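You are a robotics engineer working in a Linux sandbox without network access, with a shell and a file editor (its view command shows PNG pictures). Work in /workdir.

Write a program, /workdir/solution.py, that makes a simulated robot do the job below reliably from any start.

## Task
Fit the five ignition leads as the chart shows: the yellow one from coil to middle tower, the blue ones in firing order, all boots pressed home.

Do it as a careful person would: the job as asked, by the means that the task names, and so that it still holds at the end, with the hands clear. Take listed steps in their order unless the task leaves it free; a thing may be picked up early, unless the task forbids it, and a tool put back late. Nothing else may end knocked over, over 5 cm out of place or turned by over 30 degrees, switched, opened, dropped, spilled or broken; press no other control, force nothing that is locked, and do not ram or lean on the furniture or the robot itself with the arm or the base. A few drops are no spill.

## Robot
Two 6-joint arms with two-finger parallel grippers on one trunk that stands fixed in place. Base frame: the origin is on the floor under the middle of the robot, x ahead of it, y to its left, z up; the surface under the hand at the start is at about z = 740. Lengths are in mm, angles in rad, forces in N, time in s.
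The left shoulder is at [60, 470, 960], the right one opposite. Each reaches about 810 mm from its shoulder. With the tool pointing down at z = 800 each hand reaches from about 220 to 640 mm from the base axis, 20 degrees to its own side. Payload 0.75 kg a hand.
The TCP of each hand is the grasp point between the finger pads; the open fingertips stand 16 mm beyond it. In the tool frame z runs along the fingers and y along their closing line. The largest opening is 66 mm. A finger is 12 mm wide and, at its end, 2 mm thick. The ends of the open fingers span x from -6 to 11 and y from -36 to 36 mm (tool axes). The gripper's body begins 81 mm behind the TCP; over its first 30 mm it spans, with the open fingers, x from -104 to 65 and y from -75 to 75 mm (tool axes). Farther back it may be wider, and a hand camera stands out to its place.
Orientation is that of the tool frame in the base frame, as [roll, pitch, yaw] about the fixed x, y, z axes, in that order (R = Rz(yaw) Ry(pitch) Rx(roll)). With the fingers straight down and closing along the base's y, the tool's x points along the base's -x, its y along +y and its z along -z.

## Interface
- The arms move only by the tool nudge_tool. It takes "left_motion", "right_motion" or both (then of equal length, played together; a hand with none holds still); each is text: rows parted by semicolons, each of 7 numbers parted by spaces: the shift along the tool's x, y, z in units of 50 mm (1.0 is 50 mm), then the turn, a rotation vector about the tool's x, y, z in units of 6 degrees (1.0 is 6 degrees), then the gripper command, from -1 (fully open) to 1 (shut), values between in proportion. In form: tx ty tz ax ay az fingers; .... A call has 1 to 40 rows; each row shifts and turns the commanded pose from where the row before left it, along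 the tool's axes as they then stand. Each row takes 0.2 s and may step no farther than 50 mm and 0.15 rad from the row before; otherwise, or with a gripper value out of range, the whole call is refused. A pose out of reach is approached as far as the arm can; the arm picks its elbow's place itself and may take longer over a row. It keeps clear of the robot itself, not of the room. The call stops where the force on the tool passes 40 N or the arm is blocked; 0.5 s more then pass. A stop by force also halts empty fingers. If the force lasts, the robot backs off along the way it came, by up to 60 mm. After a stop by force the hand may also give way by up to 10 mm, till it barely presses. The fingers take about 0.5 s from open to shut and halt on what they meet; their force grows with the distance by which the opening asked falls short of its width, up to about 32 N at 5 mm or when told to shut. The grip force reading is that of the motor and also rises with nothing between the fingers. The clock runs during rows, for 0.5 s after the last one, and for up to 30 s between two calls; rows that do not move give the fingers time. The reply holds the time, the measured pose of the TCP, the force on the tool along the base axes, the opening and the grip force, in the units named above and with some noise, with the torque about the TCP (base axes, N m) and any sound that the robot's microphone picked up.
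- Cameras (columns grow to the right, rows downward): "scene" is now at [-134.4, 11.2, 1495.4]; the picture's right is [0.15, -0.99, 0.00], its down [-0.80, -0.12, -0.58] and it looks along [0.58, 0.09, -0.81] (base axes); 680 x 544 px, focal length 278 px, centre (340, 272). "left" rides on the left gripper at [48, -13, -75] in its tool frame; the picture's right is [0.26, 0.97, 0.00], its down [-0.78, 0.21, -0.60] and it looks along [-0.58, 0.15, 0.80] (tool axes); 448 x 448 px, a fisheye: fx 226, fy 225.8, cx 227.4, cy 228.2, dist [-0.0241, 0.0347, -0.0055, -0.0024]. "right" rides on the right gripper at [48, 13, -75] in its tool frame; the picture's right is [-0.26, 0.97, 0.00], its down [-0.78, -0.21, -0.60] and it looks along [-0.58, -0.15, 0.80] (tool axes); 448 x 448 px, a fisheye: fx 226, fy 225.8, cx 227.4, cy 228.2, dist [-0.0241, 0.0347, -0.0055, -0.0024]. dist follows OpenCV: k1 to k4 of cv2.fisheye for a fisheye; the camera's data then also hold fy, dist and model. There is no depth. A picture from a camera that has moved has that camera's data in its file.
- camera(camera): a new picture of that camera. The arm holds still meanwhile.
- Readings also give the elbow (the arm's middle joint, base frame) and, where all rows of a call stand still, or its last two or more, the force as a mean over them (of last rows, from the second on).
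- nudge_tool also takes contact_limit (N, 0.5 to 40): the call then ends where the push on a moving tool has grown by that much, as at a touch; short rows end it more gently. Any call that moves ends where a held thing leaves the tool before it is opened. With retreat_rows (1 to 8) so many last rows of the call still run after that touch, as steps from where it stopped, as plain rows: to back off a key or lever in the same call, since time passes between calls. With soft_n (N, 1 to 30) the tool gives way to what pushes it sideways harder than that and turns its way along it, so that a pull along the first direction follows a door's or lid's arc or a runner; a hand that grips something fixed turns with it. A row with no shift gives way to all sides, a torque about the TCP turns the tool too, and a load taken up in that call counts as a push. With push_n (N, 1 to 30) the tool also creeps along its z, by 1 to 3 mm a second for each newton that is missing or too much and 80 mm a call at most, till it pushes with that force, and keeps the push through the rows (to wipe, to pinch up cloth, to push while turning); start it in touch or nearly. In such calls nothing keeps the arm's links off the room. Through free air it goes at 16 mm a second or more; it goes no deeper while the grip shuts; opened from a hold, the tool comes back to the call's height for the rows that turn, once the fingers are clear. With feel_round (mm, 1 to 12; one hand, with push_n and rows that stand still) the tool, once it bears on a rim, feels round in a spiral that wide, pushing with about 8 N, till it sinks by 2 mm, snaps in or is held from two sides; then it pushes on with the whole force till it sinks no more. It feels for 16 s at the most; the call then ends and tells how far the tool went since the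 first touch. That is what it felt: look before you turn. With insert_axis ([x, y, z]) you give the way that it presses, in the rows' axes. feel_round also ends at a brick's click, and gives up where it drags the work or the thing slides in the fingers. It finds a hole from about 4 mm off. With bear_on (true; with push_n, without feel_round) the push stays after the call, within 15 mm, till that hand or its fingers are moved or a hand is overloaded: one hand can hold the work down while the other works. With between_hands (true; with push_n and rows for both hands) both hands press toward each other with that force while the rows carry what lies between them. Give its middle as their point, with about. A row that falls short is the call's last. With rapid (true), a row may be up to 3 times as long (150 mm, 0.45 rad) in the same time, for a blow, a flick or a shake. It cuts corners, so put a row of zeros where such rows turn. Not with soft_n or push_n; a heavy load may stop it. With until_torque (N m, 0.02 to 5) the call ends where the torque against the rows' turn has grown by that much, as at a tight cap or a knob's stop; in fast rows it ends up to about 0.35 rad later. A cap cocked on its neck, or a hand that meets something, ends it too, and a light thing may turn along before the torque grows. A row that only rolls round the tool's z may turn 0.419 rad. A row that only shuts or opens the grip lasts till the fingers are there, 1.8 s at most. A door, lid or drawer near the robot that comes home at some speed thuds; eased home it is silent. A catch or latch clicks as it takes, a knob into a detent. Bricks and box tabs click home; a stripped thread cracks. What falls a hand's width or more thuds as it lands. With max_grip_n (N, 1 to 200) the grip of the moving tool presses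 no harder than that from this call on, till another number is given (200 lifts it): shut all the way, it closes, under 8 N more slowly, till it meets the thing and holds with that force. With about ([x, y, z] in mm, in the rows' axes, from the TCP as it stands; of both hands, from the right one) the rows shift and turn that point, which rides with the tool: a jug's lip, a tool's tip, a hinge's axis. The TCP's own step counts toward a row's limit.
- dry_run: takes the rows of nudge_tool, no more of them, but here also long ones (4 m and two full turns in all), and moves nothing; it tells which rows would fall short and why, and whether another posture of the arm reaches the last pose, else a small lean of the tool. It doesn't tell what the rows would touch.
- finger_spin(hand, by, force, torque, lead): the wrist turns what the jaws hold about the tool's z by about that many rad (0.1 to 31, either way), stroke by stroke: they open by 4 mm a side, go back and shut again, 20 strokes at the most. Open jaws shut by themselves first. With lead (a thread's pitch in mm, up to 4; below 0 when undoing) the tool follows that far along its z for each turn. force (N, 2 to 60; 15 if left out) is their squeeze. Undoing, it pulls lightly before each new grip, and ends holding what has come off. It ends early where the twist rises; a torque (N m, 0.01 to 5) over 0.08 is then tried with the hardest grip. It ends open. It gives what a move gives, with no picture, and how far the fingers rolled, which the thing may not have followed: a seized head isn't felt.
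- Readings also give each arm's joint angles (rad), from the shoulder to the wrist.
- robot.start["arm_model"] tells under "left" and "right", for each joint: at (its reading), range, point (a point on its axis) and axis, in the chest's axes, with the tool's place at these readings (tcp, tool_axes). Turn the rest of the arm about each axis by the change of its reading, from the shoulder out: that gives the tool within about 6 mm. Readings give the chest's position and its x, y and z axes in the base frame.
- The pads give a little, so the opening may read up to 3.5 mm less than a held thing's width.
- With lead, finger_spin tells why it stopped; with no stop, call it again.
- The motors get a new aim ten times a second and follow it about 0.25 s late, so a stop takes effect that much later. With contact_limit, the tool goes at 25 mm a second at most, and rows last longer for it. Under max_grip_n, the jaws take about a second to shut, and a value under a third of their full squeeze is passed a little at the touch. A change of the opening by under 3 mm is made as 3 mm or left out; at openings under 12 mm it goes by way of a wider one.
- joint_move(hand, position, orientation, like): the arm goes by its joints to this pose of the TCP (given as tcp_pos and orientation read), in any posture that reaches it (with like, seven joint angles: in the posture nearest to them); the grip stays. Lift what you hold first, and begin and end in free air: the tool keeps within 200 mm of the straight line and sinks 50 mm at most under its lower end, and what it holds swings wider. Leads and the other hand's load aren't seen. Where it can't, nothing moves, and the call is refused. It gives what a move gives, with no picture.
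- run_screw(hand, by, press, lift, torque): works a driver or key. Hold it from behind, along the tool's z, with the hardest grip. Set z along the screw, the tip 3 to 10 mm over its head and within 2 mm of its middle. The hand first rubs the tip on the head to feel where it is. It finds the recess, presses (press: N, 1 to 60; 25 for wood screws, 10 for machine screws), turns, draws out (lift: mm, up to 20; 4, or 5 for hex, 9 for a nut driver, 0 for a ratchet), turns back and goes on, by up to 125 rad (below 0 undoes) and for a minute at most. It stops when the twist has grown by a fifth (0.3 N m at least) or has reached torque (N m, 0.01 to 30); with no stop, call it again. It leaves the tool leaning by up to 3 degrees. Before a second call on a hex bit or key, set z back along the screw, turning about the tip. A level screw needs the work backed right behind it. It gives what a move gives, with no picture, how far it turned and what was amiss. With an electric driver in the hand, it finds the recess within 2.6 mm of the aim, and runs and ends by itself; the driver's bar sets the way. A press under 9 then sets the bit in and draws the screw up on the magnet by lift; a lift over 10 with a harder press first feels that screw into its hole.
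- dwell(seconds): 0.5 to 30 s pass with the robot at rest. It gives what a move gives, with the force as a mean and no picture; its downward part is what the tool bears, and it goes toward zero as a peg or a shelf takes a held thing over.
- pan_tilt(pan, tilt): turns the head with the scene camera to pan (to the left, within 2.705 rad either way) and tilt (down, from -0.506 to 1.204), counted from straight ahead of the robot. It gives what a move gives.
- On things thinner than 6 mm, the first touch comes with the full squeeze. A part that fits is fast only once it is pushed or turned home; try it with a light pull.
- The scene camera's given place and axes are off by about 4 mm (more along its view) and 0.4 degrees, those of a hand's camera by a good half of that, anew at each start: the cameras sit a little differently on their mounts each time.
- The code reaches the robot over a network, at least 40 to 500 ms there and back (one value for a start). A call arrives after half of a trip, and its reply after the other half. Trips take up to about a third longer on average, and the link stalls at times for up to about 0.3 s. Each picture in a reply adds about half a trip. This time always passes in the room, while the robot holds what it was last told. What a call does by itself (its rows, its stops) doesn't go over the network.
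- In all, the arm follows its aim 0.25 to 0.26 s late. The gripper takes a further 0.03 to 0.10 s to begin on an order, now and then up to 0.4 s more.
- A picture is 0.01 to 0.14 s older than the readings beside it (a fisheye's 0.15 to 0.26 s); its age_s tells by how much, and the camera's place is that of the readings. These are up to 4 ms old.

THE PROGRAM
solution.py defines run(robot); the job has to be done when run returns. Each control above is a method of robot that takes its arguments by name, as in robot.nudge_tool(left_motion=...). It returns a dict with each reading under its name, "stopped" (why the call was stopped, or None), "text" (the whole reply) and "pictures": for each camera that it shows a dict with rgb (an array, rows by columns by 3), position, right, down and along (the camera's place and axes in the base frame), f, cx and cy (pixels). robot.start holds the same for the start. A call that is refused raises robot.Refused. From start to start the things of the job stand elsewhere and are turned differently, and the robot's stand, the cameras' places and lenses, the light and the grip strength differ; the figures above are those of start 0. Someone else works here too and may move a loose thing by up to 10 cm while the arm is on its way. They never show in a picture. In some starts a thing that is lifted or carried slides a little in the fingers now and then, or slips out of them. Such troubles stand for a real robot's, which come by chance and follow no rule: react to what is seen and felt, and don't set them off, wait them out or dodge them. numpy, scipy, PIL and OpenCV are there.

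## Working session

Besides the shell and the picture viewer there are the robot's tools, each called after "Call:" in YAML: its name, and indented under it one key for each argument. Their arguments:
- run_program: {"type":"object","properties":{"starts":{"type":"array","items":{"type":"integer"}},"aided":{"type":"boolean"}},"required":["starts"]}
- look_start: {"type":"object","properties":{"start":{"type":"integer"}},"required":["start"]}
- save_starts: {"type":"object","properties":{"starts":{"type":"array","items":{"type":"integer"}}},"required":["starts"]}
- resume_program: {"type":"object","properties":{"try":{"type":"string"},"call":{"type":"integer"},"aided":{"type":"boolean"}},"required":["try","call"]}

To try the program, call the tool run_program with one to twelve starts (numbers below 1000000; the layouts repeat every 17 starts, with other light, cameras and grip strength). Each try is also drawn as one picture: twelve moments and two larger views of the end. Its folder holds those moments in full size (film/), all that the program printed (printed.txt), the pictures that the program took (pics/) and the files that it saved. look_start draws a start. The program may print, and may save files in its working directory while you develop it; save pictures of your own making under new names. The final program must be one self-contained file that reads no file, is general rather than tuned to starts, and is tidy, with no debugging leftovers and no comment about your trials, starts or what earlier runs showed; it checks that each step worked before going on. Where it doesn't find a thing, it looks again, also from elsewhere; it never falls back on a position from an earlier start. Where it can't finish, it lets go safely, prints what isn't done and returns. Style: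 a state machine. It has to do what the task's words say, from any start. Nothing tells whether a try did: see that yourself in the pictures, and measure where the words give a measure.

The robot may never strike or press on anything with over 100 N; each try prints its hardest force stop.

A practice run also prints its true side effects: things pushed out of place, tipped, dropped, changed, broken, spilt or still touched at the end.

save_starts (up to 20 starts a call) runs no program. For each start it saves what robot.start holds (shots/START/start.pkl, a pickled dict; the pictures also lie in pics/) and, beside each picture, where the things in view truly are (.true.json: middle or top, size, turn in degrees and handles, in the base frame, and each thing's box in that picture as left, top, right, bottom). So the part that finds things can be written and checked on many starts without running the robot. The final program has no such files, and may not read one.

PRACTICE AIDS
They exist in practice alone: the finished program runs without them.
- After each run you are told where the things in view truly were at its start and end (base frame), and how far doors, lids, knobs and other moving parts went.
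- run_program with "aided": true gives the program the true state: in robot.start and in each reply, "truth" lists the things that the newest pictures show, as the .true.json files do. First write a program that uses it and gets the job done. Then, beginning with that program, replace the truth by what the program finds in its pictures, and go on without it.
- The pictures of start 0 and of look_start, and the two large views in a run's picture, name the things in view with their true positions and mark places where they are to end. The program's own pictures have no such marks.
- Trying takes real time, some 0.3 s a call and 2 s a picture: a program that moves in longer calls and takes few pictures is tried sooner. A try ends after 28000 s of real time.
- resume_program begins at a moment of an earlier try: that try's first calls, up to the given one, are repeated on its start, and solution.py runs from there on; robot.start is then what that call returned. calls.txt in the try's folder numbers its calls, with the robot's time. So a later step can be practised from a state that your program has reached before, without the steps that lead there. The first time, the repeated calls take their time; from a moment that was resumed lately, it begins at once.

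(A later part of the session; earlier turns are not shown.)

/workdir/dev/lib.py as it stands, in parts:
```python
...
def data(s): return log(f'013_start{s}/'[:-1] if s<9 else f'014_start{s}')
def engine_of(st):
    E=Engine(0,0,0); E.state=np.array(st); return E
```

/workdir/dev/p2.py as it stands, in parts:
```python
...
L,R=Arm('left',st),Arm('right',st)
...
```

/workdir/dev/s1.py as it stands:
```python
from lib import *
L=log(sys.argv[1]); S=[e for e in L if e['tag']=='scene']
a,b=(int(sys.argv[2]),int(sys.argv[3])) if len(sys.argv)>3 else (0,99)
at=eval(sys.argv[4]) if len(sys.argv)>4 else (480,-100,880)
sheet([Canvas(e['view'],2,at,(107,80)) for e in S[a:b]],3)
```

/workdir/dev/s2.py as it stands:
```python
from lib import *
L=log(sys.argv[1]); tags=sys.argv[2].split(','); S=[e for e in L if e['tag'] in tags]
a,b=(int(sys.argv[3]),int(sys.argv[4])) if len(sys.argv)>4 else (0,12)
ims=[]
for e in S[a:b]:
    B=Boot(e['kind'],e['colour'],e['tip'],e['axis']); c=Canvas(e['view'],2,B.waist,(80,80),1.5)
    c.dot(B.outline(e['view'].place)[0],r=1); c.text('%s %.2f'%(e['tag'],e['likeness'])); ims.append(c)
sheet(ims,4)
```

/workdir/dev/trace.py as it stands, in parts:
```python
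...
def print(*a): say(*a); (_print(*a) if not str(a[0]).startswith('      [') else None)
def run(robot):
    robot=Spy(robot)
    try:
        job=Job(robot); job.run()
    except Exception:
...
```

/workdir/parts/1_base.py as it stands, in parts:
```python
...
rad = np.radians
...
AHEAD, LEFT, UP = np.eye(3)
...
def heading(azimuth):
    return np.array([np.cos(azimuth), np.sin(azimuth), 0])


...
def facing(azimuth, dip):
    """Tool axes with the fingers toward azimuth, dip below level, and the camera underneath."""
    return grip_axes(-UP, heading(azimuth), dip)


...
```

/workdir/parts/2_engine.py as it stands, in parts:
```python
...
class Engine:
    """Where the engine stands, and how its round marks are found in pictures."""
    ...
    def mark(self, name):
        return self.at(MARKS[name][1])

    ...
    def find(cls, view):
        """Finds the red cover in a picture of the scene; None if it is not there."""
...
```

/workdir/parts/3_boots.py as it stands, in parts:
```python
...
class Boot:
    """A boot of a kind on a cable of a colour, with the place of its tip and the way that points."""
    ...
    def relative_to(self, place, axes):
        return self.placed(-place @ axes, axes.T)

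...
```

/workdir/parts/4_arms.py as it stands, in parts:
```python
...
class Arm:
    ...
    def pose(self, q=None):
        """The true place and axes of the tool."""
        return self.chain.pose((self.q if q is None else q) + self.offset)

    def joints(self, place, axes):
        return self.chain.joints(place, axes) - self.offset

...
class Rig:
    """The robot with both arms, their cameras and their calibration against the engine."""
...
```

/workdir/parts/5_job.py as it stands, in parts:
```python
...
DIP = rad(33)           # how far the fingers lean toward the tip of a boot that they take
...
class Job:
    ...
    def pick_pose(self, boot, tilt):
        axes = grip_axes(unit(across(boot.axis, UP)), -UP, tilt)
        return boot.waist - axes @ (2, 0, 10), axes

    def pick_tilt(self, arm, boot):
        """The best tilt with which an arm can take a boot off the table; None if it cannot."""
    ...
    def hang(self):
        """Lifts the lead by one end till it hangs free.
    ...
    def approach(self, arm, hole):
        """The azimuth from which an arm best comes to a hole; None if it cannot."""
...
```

View /workdir/view/a.png

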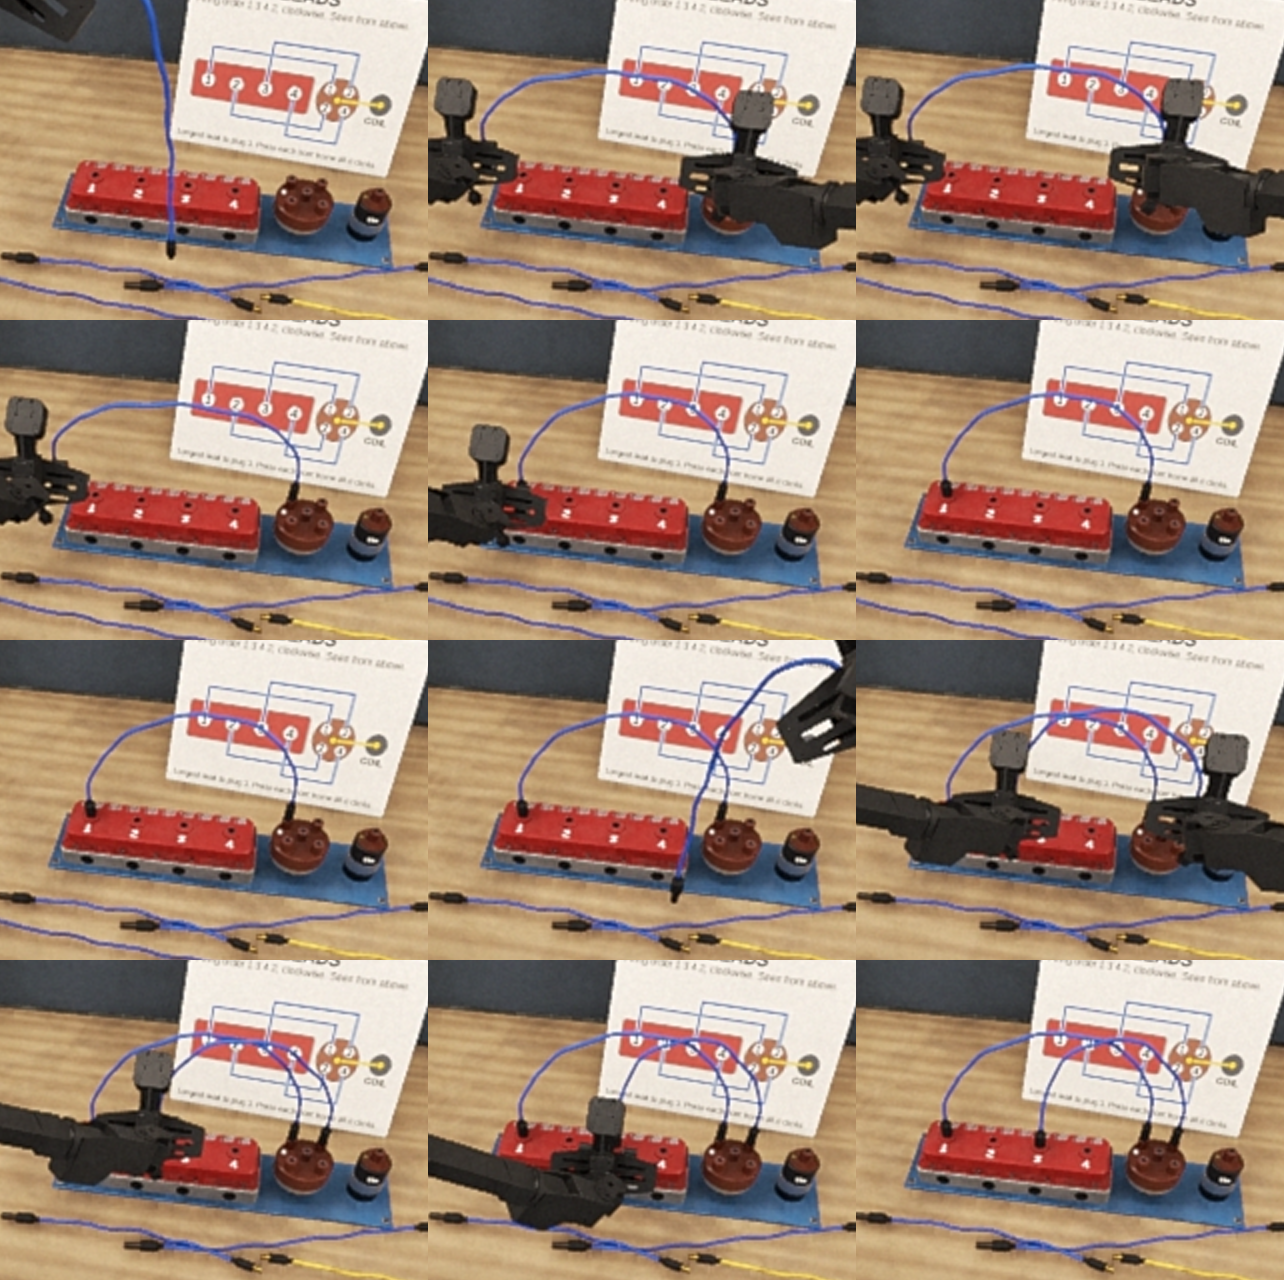

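```bash
cd /workdir/dev; python3 s1.py 020 13 22 "(450,-110,900)"; cp ../view/a.png ../view/b.png; python3 s2.py 020 held 0 24; grep -n -A32 'seat tower 1' ../runs/020_start0/trace.txt | head -14 | cut -c1-120;  grep -A26 'seat plug 3' ../runs/020_start0/trace.txt | head -27 | cut -c1-120
```

```text
20:   seat tower 1 0
21-   gauge right [26.14 -0.46 20.75] 35.3 0.72
22-   spot tower 1 [(0.86, array([0.25, 0.16, 0.  ]))]
23-   gauge right [25.61 -0.37 21.33] 36.4 0.67
24-      nudge miss [0.9  0.64 0.01] F 0 [-9.3, -11.2, 3.0] 
25-      nudge miss [1.08 0.21 0.59] F 0 [0.7, 2.0, 4.6] 
26-      nudge miss [1.08 0.29 2.36] F 0 [-1.2, -3.5, 5.2] 
27-      nudge miss [1.86 0.45 4.01] F 0 [1.4, 0.4, 7.1] 
28-seat_first: the boot has shifted in the right fingers
29-== recover ['lead 1'] call 71 t 145.4
30-== carry ['lead 1'] call 74 t 152.0
31-== seat_first ['lead 1'] call 76 t 154.1
32:   seat tower 1 0
33-   gauge right [26.4  -0.35 20.15] 34.7 0.7
   seat plug 3 0
   gauge left [44.14 -0.37 28.63] 33.8 0.73
   spot plug 3 [(0.94, array([0.56, 0.07, 0.  ]))]
   gauge left [40.65 -0.46 26.02] 28.5 0.77
      nudge miss [-0.36  0.44 -0.94] F 0 [-9.1, 14.9, 5.5] 
      nudge miss [-0.26  0.53 -0.45] F 0 [-10.7, 15.4, 4.3] 
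      nudge miss [-0.06 -1.18  1.46] F 0 [-8.9, 10.2, 6.5] 
      nudge miss [-0.09 -1.19  4.34] F 0 [0.6, -3.8, 9.3] 
   gauge left [44.82 -0.48 28.09] 31.6 0.69
      nudge miss [ 0.28  1.34 -0.41] F 0 [1.9, 1.0, 4.3] 
      nudge miss [1.29 0.53 1.8 ] F 0 [-11.5, 16.7, 3.9] 
      nudge miss [0.77 0.21 0.99] F 0 [2.7, -3.6, 3.6] 
      nudge miss [0.56 0.3  2.28] F 0 [2.1, -2.6, 5.8] 
      nudge miss [ 2.68 -0.68 22.54] F 10.0 [-6.5, 5.5, 31.7] 
      nudge miss [ 3.16 -0.88 22.53] F 15.0 [-12.0, 15.7, 34.9] 
      [211] ['stopped in row 3 (left hand): the force on the tool passed its limit at 40 N (the readings are from after 
seat_second: stopped in row 3 (left hand): the force on the tool passed its limit at 40 N (the readings are from after t
== recover ['lead 3'] call 211 t 370.7
== seat_second ['lead 3'] call 214 t 376.2
   seat plug 3 0
   gauge left [41.09  0.15 24.76] 26.5 0.76
   spot plug 3 [(0.93, array([0.45, 0.06, 0.  ]))]
   gauge left [41.19  0.1  24.22] 25.5 0.76
      nudge miss [0.06 1.14 0.32] F 0 [1.8, -3.8, 5.2] 
      nudge miss [ 1.34 -1.16  1.91] F 0 [-10.7, 13.2, 5.6] 
      nudge miss [ 0.05 -0.18  1.5 ] F 0 [3.0, -3.3, 4.8] 
      nudge miss [-1.06 -0.59  0.49] F 0 [-0.3, -0.2, 4.4] 
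```

View /workdir/view/b.png

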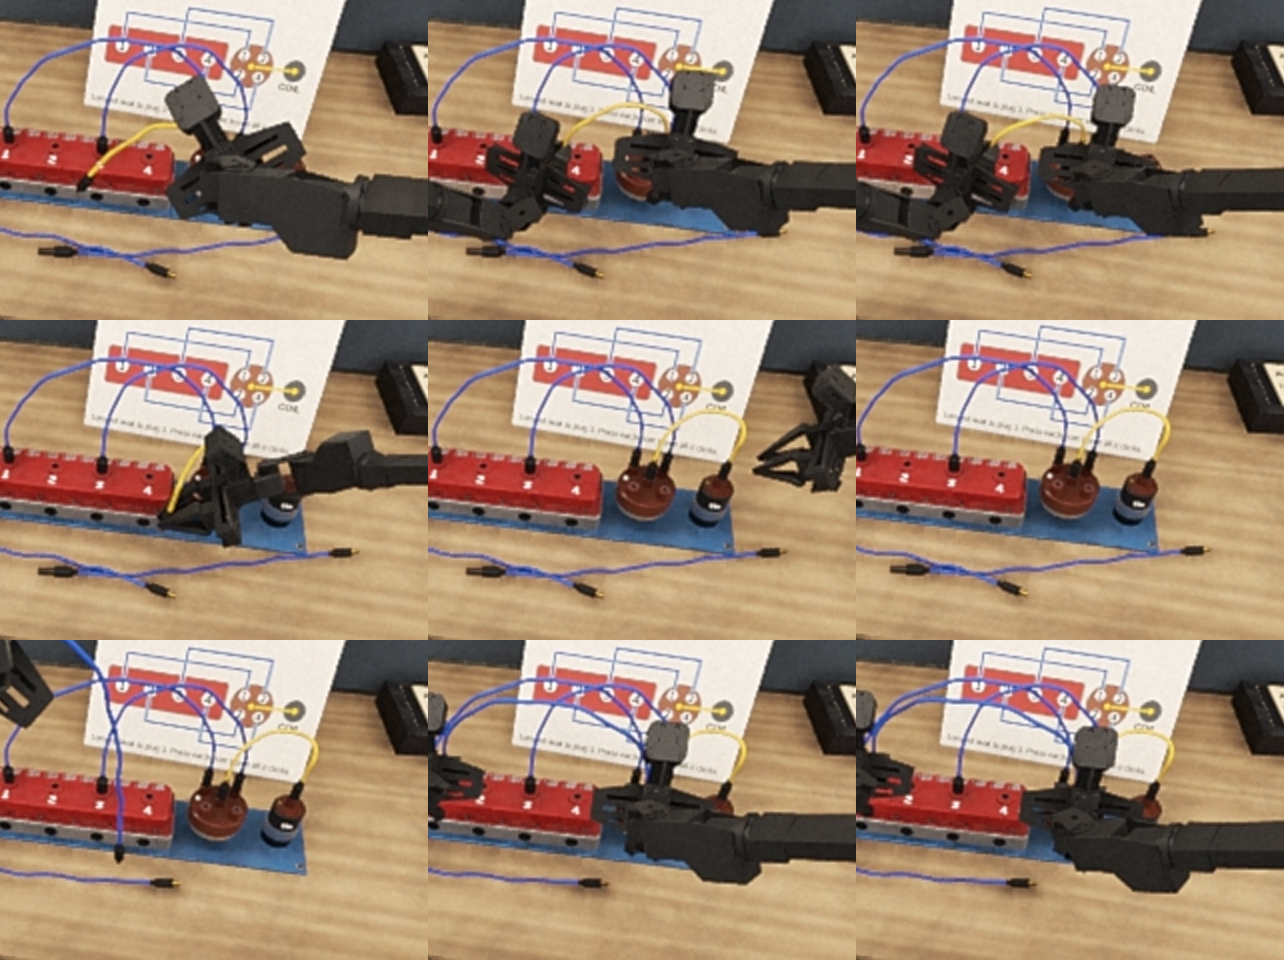

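View /workdir/view/a.png

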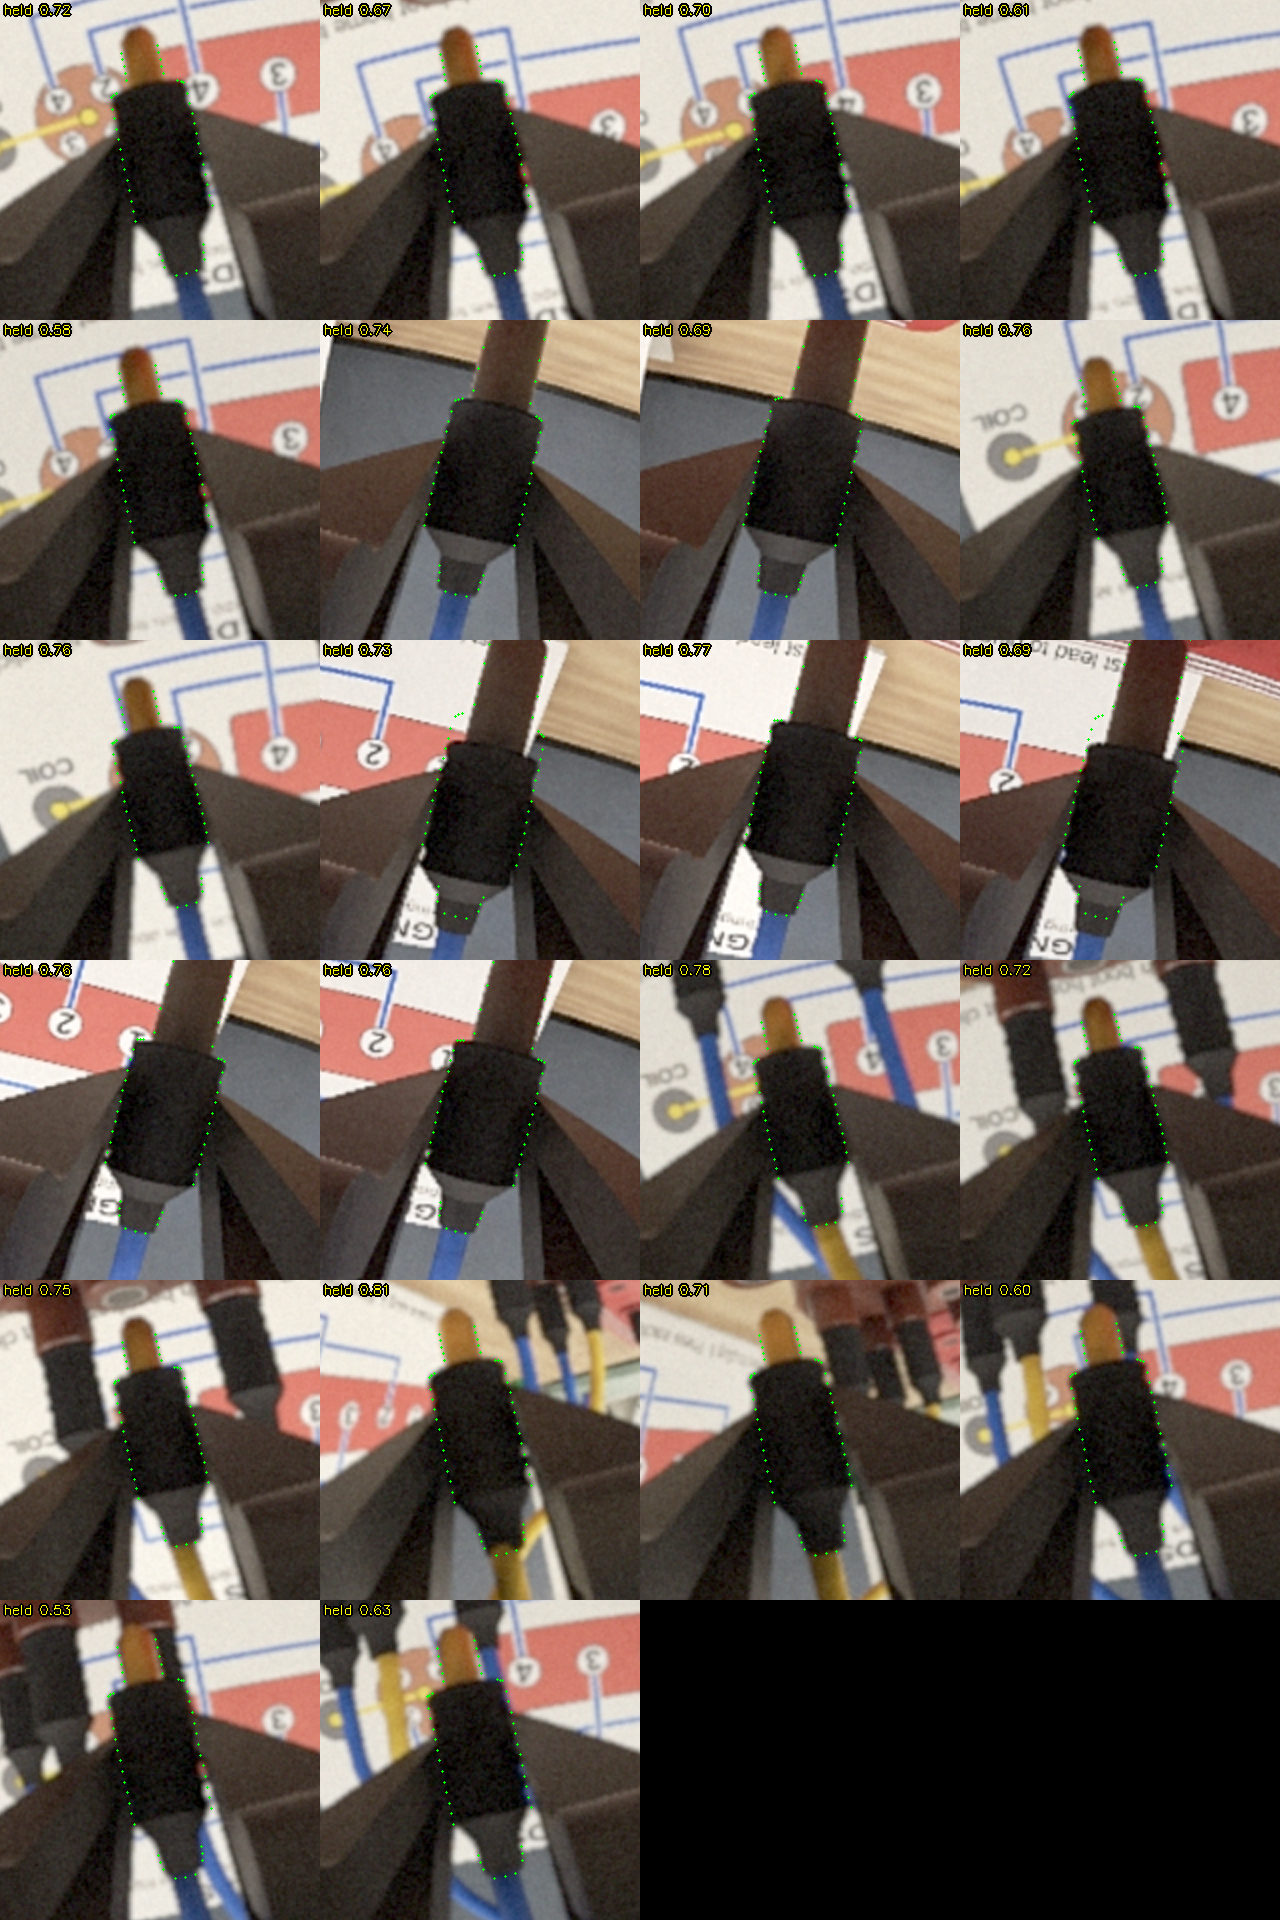

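```bash
cd /workdir; awk '/seat (plug|tower 3|middle|coil|tower 2)/{p=1} /SEATED|==/{p=0} p&&/nudge|seat /' runs/020_start0/trace.txt | cut -c1-90 | sed 's/ *nudge miss//' | tail -62 | paste - - | cut -c1-170; cat > dev/d5.py <<'E'
from p2 import *
class J(Job):
    def __init__(s): s.rig=Rig.__new__(Rig); s.left,s.right=L,R
j=J()
import json
for s in range(17):
    d=data(s); st=[e for e in d if 'state' in e or 'engine' in e]
    E=Engine.find([e for e in d if e['tag']=='scene'][0]['view']); j.rig.engine=E; out=[]
    for a,hs in ((L,['plug 1','plug 2','plug 3','plug 4']),(R,['tower 1','tower 2','tower 3','plug 4','coil'])):
        for h in hs:
            az=j.approach(a,h)
            if az is None: out.append('  --   '); continue
            q=a.joints(E.mark(h)+17*UP,facing(az,DIP)); out.append('%3d/%3d'%(np.degrees(az),np.degrees(q[2]-a.chain.bend)))
    print(s,E.state[:2].round(),' '.join(out))
E
cd dev; python3 d5.py
```

```text
   seat plug 1 0	 [ 0.16  0.01 -0.39] F 0 [2.4, -1.2, 4.5] 
 [-0.86  0.71 -1.4 ] F 0 [3.6, -1.7, 5.2] 	 [ 0.34 -0.3  -0.3 ] F 0 [-10.9, 10.6, 3.4] 
 [-0.38 -0.32 -0.22] F 0 [3.9, -2.0, 4.6] 	 [-0.61 -0.48 -0.32] F 10.0 [7.0, -4.9, 14.1] click
   seat tower 3 0	 [-0.1   0.51  0.36] F 0 [0.7, 1.5, 4.3] 
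 [-0.82 -0.14 -0.95] F 0 [0.7, -1.4, 5.0] 	 [-0.63  0.05 -0.05] F 0 [-8.8, -11.3, 4.4] 
 [-0.32  0.    1.21] F 0 [-11.9, -10.0, 7.4] 	 [ 0.45 -0.54  0.16] F 10.0 [3.3, 0.1, 12.1] click
   seat plug 3 0	 [-0.36  0.44 -0.94] F 0 [-9.1, 14.9, 5.5] 
 [-0.26  0.53 -0.45] F 0 [-10.7, 15.4, 4.3] 	 [-0.06 -1.18  1.46] F 0 [-8.9, 10.2, 6.5] 
 [-0.09 -1.19  4.34] F 0 [0.6, -3.8, 9.3] 	 [ 0.28  1.34 -0.41] F 0 [1.9, 1.0, 4.3] 
 [1.29 0.53 1.8 ] F 0 [-11.5, 16.7, 3.9] 	 [0.77 0.21 0.99] F 0 [2.7, -3.6, 3.6] 
 [0.56 0.3  2.28] F 0 [2.1, -2.6, 5.8] 	 [ 2.68 -0.68 22.54] F 10.0 [-6.5, 5.5, 31.7] 
 [ 3.16 -0.88 22.53] F 15.0 [-12.0, 15.7, 34.9] 	   seat plug 3 0
 [0.06 1.14 0.32] F 0 [1.8, -3.8, 5.2] 	 [ 1.34 -1.16  1.91] F 0 [-10.7, 13.2, 5.6] 
 [ 0.05 -0.18  1.5 ] F 0 [3.0, -3.3, 4.8] 	 [-1.06 -0.59  0.49] F 0 [-0.3, -0.2, 4.4] 
 [-0.86 -0.57  1.17] F 10.0 [4.3, -3.7, 15.2] 	 [-0.84 -0.56  0.99] F 15.0 [1.1, 3.6, 20.4] 
 [-0.45 -0.45  0.18] F 20.0 [13.1, -15.1, 23.0] click	   seat middle tower 0
 [-0.64 -1.25 -2.08] F 0 [-2.6, -3.6, 4.1] 	 [0.54 1.95 1.03] F 0 [-6.9, -9.8, 3.4] 
 [0.83 2.3  3.61] F 0 [-2.2, -1.3, 6.7] 	 [0.83 1.87 6.47] F 0 [0.9, 4.3, 7.6] 
 [-0.06 -0.04  0.65] F 0 [-0.2, 3.8, 4.5] 	 [-0.08 -0.29 -0.08] F 0 [-0.8, 2.1, 4.2] 
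 [0.72 0.13 0.94] F 0 [-12.2, -11.3, 5.5] 	 [1.02 0.08 3.9 ] F 0 [-6.1, -0.9, 10.1] 
 [ 0.91 -0.66  9.96] F 10.0 [-11.0, -5.8, 26.5] 	 [-0.33 -1.22 -0.94] F 15.0 [-1.4, -1.0, 20.3] click
   seat coil 70	 [0.58 0.23 1.17] F 0 [-11.2, -0.8, 3.0] 
 [-0.22 -0.73 -0.  ] F 0 [-0.1, -0.5, 5.8] 	 [0.47 0.25 1.19] F 0 [-0.5, -2.4, 5.6] 
 [0.66 1.21 3.06] F 0 [-7.7, -0.3, 7.1] 	 [0.46 0.85 0.56] F 10.0 [5.8, 3.7, 14.6] 
 [0.46 0.84 0.06] F 15.0 [13.2, 6.2, 19.6] click	   seat tower 2 0
 [-0.71 -0.22 -0.26] F 0 [-7.0, -11.4, 3.7] 	 [-0.03  0.37  0.65] F 0 [-9.8, -8.9, 4.8] 
 [0.48 0.84 3.73] F 0 [-3.8, -0.8, 7.7] 	 [1.18 1.03 6.83] F 0 [-5.7, -2.7, 10.4] 
   seat tower 2 0	
0 [ 526. -132.]   0/ 99   0/ 85   0/ 66 -20/ 57   0/ 73   0/ 82   0/ 84  10/ 61  70/ 92
1 [ 511. -178.]   0/ 95   0/ 78 -10/ 64 -25/ 49   0/ 86   0/ 95   0/ 95   0/ 70  70/ 97
2 [ 516. -127.]   0/103   0/ 89   0/ 70 -20/ 61   0/ 74   0/ 83   0/ 84  10/ 62  70/ 94
3 [ 582. -178.]   0/ 81   0/ 63 -14/ 51   --      0/ 70   0/ 82   0/ 80  10/ 61  70/ 77
4 [521. -33.]   5/112   0/104   0/ 90   0/ 72  14/ 58   5/ 60   0/ 61  29/ 42  70/ 86
5 [ 515. -182.]   0/ 93   0/ 76 -10/ 62 -29/ 49   0/ 86   0/ 95   0/ 95   0/ 70  70/ 96
6 [ 570. -227.]   0/ 73 -10/ 60 -25/ 44   --      0/ 82   0/ 93  -5/ 88   0/ 70  70/ 81
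7 [ 520. -220.]   0/ 85   0/ 66 -20/ 57   --      0/ 92   0/101   0/100   0/ 79  70/ 95
8 [ 523. -177.]   0/ 93   0/ 76 -10/ 62 -25/ 46   0/ 83   0/ 92   0/ 92   0/ 67  70/ 94
9 [ 524. -130.]   0/100   0/ 86   0/ 67 -20/ 59   0/ 73   0/ 82   0/ 84  10/ 61  70/ 92
10 [533. -76.]   0/107   0/ 95   0/ 79  -5/ 62   0/ 56   0/ 67   0/ 70  25/ 52  70/ 86
11 [525. -76.]   0/108   0/ 96   0/ 81  -5/ 64   0/ 58   0/ 68   0/ 72  25/ 54  70/ 89
12 [529. -28.]   5/111   0/103   0/ 89   0/ 72  14/ 54   5/ 57   0/ 58  29/ 37  70/ 83
13 [ 581. -179.]   0/ 81   0/ 63 -14/ 51   --      0/ 71   0/ 82   0/ 80  10/ 62  70/ 78
14 [ 534. -125.]   0/100   0/ 86   0/ 67 -20/ 58   0/ 69   0/ 79   0/ 80  14/ 61  70/ 89
15 [ 535. -175.]   0/ 92   0/ 75 -10/ 61 -29/ 47   0/ 80   0/ 90   0/ 89   0/ 64  70/ 90
16 [ 533. -127.]   0/100   0/ 86   0/ 67 -20/ 58   0/ 70   0/ 80   0/ 81  14/ 62  70/ 89
```

```bash
cd /workdir; awk '/lying \[358.9/{p=1} /== hang/{p=0} p' runs/020_start0/trace.txt | cut -c1-100; cat > dev/d6.py <<'E'
from p2 import *
class FakeRig(Rig):
    def __init__(s): s.left,s.right=s.arms=L,R; s.rec=[]
    def follow(s,paths,rest=0):
        for a,p in paths.items(): s.rec+=[(a,q) for q in p]; a.q=p[-1]
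class J(Job):
    def __init__(s): s.rig=FakeRig(); s.left,s.right=L,R
j=J(); j.rig.engine=engine_of([525,-131,0,0]); j.todo=['lead 2']
b=Boot('plug','blue',[355,148,750],heading(rad(96))); t=j.pick_tilt(L,b); p,a=j.pick_pose(b,t); print(np.degrees(t),np.degrees(L.joints(p,a)).round(),np.degrees(L.chain.bend))
L.held=b.relative_to(p,a); L.q=L.joints(p+70*UP,a); j.holder=L; j.hang()
for _,q in j.rig.rec[:14]: print(np.degrees(q).round(),L.pose(q)[0].round(),round(np.degrees(q[2]-L.chain.bend)))
E
cd dev; python3 d6.py; cd ..; sed -n 343,347p runs/020_start0/calls.txt
```

```text
   lying [358.9  104.69 750.67] 0.92 crowd 0.04
   lying [359.11 105.3  751.51] 0.89 crowd 0.03
      nudge miss [ 0.4   0.09 -0.13] F 0 [-2.8, 3.6, 5.0] click
      nudge miss [ 0.81 -0.31  0.48] F 0 [2.1, -3.9, 3.7] click
      nudge miss [0.31 0.29 0.68] F 0 [5.1, -7.8, 2.9] click
      nudge miss [ 0.71 -0.01  1.07] F 0 [-16.0, 25.8, 5.2] click
      nudge miss [ 1.21 -0.62  2.18] F 0 [-0.6, -1.4, 5.2] click
   grip left 17.1 [ 3.51 -1.11  9.98] 30.0
32.0 [ 57.  63.  51. -14.  96. -25.] 11.22775169774702
[ 57.  55.  51. -15. 102. -27.] [360. 100. 829.] 40
[ 57.  54.  53. -15. 101. -26.] [359. 103. 832.] 42
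[ 57.  52.  56. -16. 100. -26.] [357. 109. 837.] 45
[ 57.  49.  60. -17.  99. -25.] [355. 116. 843.] 49
[ 57.  46.  64. -17.  97. -25.] [353. 123. 850.] 53
[ 57.  43.  68. -18.  95. -24.] [351. 131. 857.] 57
[ 58.  40.  72. -19.  93. -23.] [349. 139. 865.] 61
[ 58.  37.  76. -20.  91. -23.] [346. 147. 872.] 65
[ 58.  34.  80. -22.  89. -22.] [344. 156. 880.] 69
[ 58.  31.  84. -23.  87. -21.] [341. 165. 888.] 73
[ 58.  28.  88. -24.  85. -21.] [339. 174. 897.] 77
[ 58.  24.  92. -25.  83. -20.] [336. 183. 905.] 81
[ 58.  20.  96. -26.  81. -19.] [333. 193. 914.] 85
[ 58.  16. 100. -27.  78. -18.] [330. 203. 923.] 89
343 590.8 s nudge_tool
344 593.3 s nudge_tool
345 595.8 s nudge_tool
346 597.5 s dwell
347 599.6 s nudge_tool
```

```bash
cd /workdir && ls && wc -l parts/*.py dev/*.py && cat build.sh
```

```text
__pycache__
ak.py
ba0.py
build.sh
dev
ex_head.py
geo.py
kin.py
lr.sh
mont.py
mp.py
parts
pics
runs
shots
solution.py
start0
tmp
view
   176 parts/1_base.py
   143 parts/2_engine.py
   253 parts/3_boots.py
   270 parts/4_arms.py
   476 parts/5_job.py
    20 dev/b1.py
    13 dev/b2.py
    11 dev/b3.py
    12 dev/b4.py
    11 dev/d1.py
    16 dev/d2.py
    21 dev/d3.py
    23 dev/d4.py
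    14 dev/d5.py
    11 dev/d6.py
    91 dev/e0.py
    24 dev/e1.py
    21 dev/e2.py
    17 dev/f1.py
     9 dev/f2.py
    23 dev/hooks.py
    36 dev/k1.py
    29 dev/lib.py
    13 dev/o1.py
    16 dev/p1.py
    29 dev/p2.py
    13 dev/p3.py
     8 dev/r2.py
    19 dev/rod.py
     5 dev/s1.py
     8 dev/s2.py
    13 dev/surv.py
    51 dev/trace.py
     9 dev/v1.py
     8 dev/v2.py
     8 dev/v3.py
    44 dev/x1.py
    14 dev/x2.py
    19 dev/x3.py
    61 dev/x4.py
    20 dev/x5.py
  2078 total
#!/bin/bash
# build.sh [dev files...]
cd /workdir; cat parts/*.py > solution.py; for f in "$@"; do cat dev/$f.py >> solution.py; done; python3 -m py_compile solution.py
```

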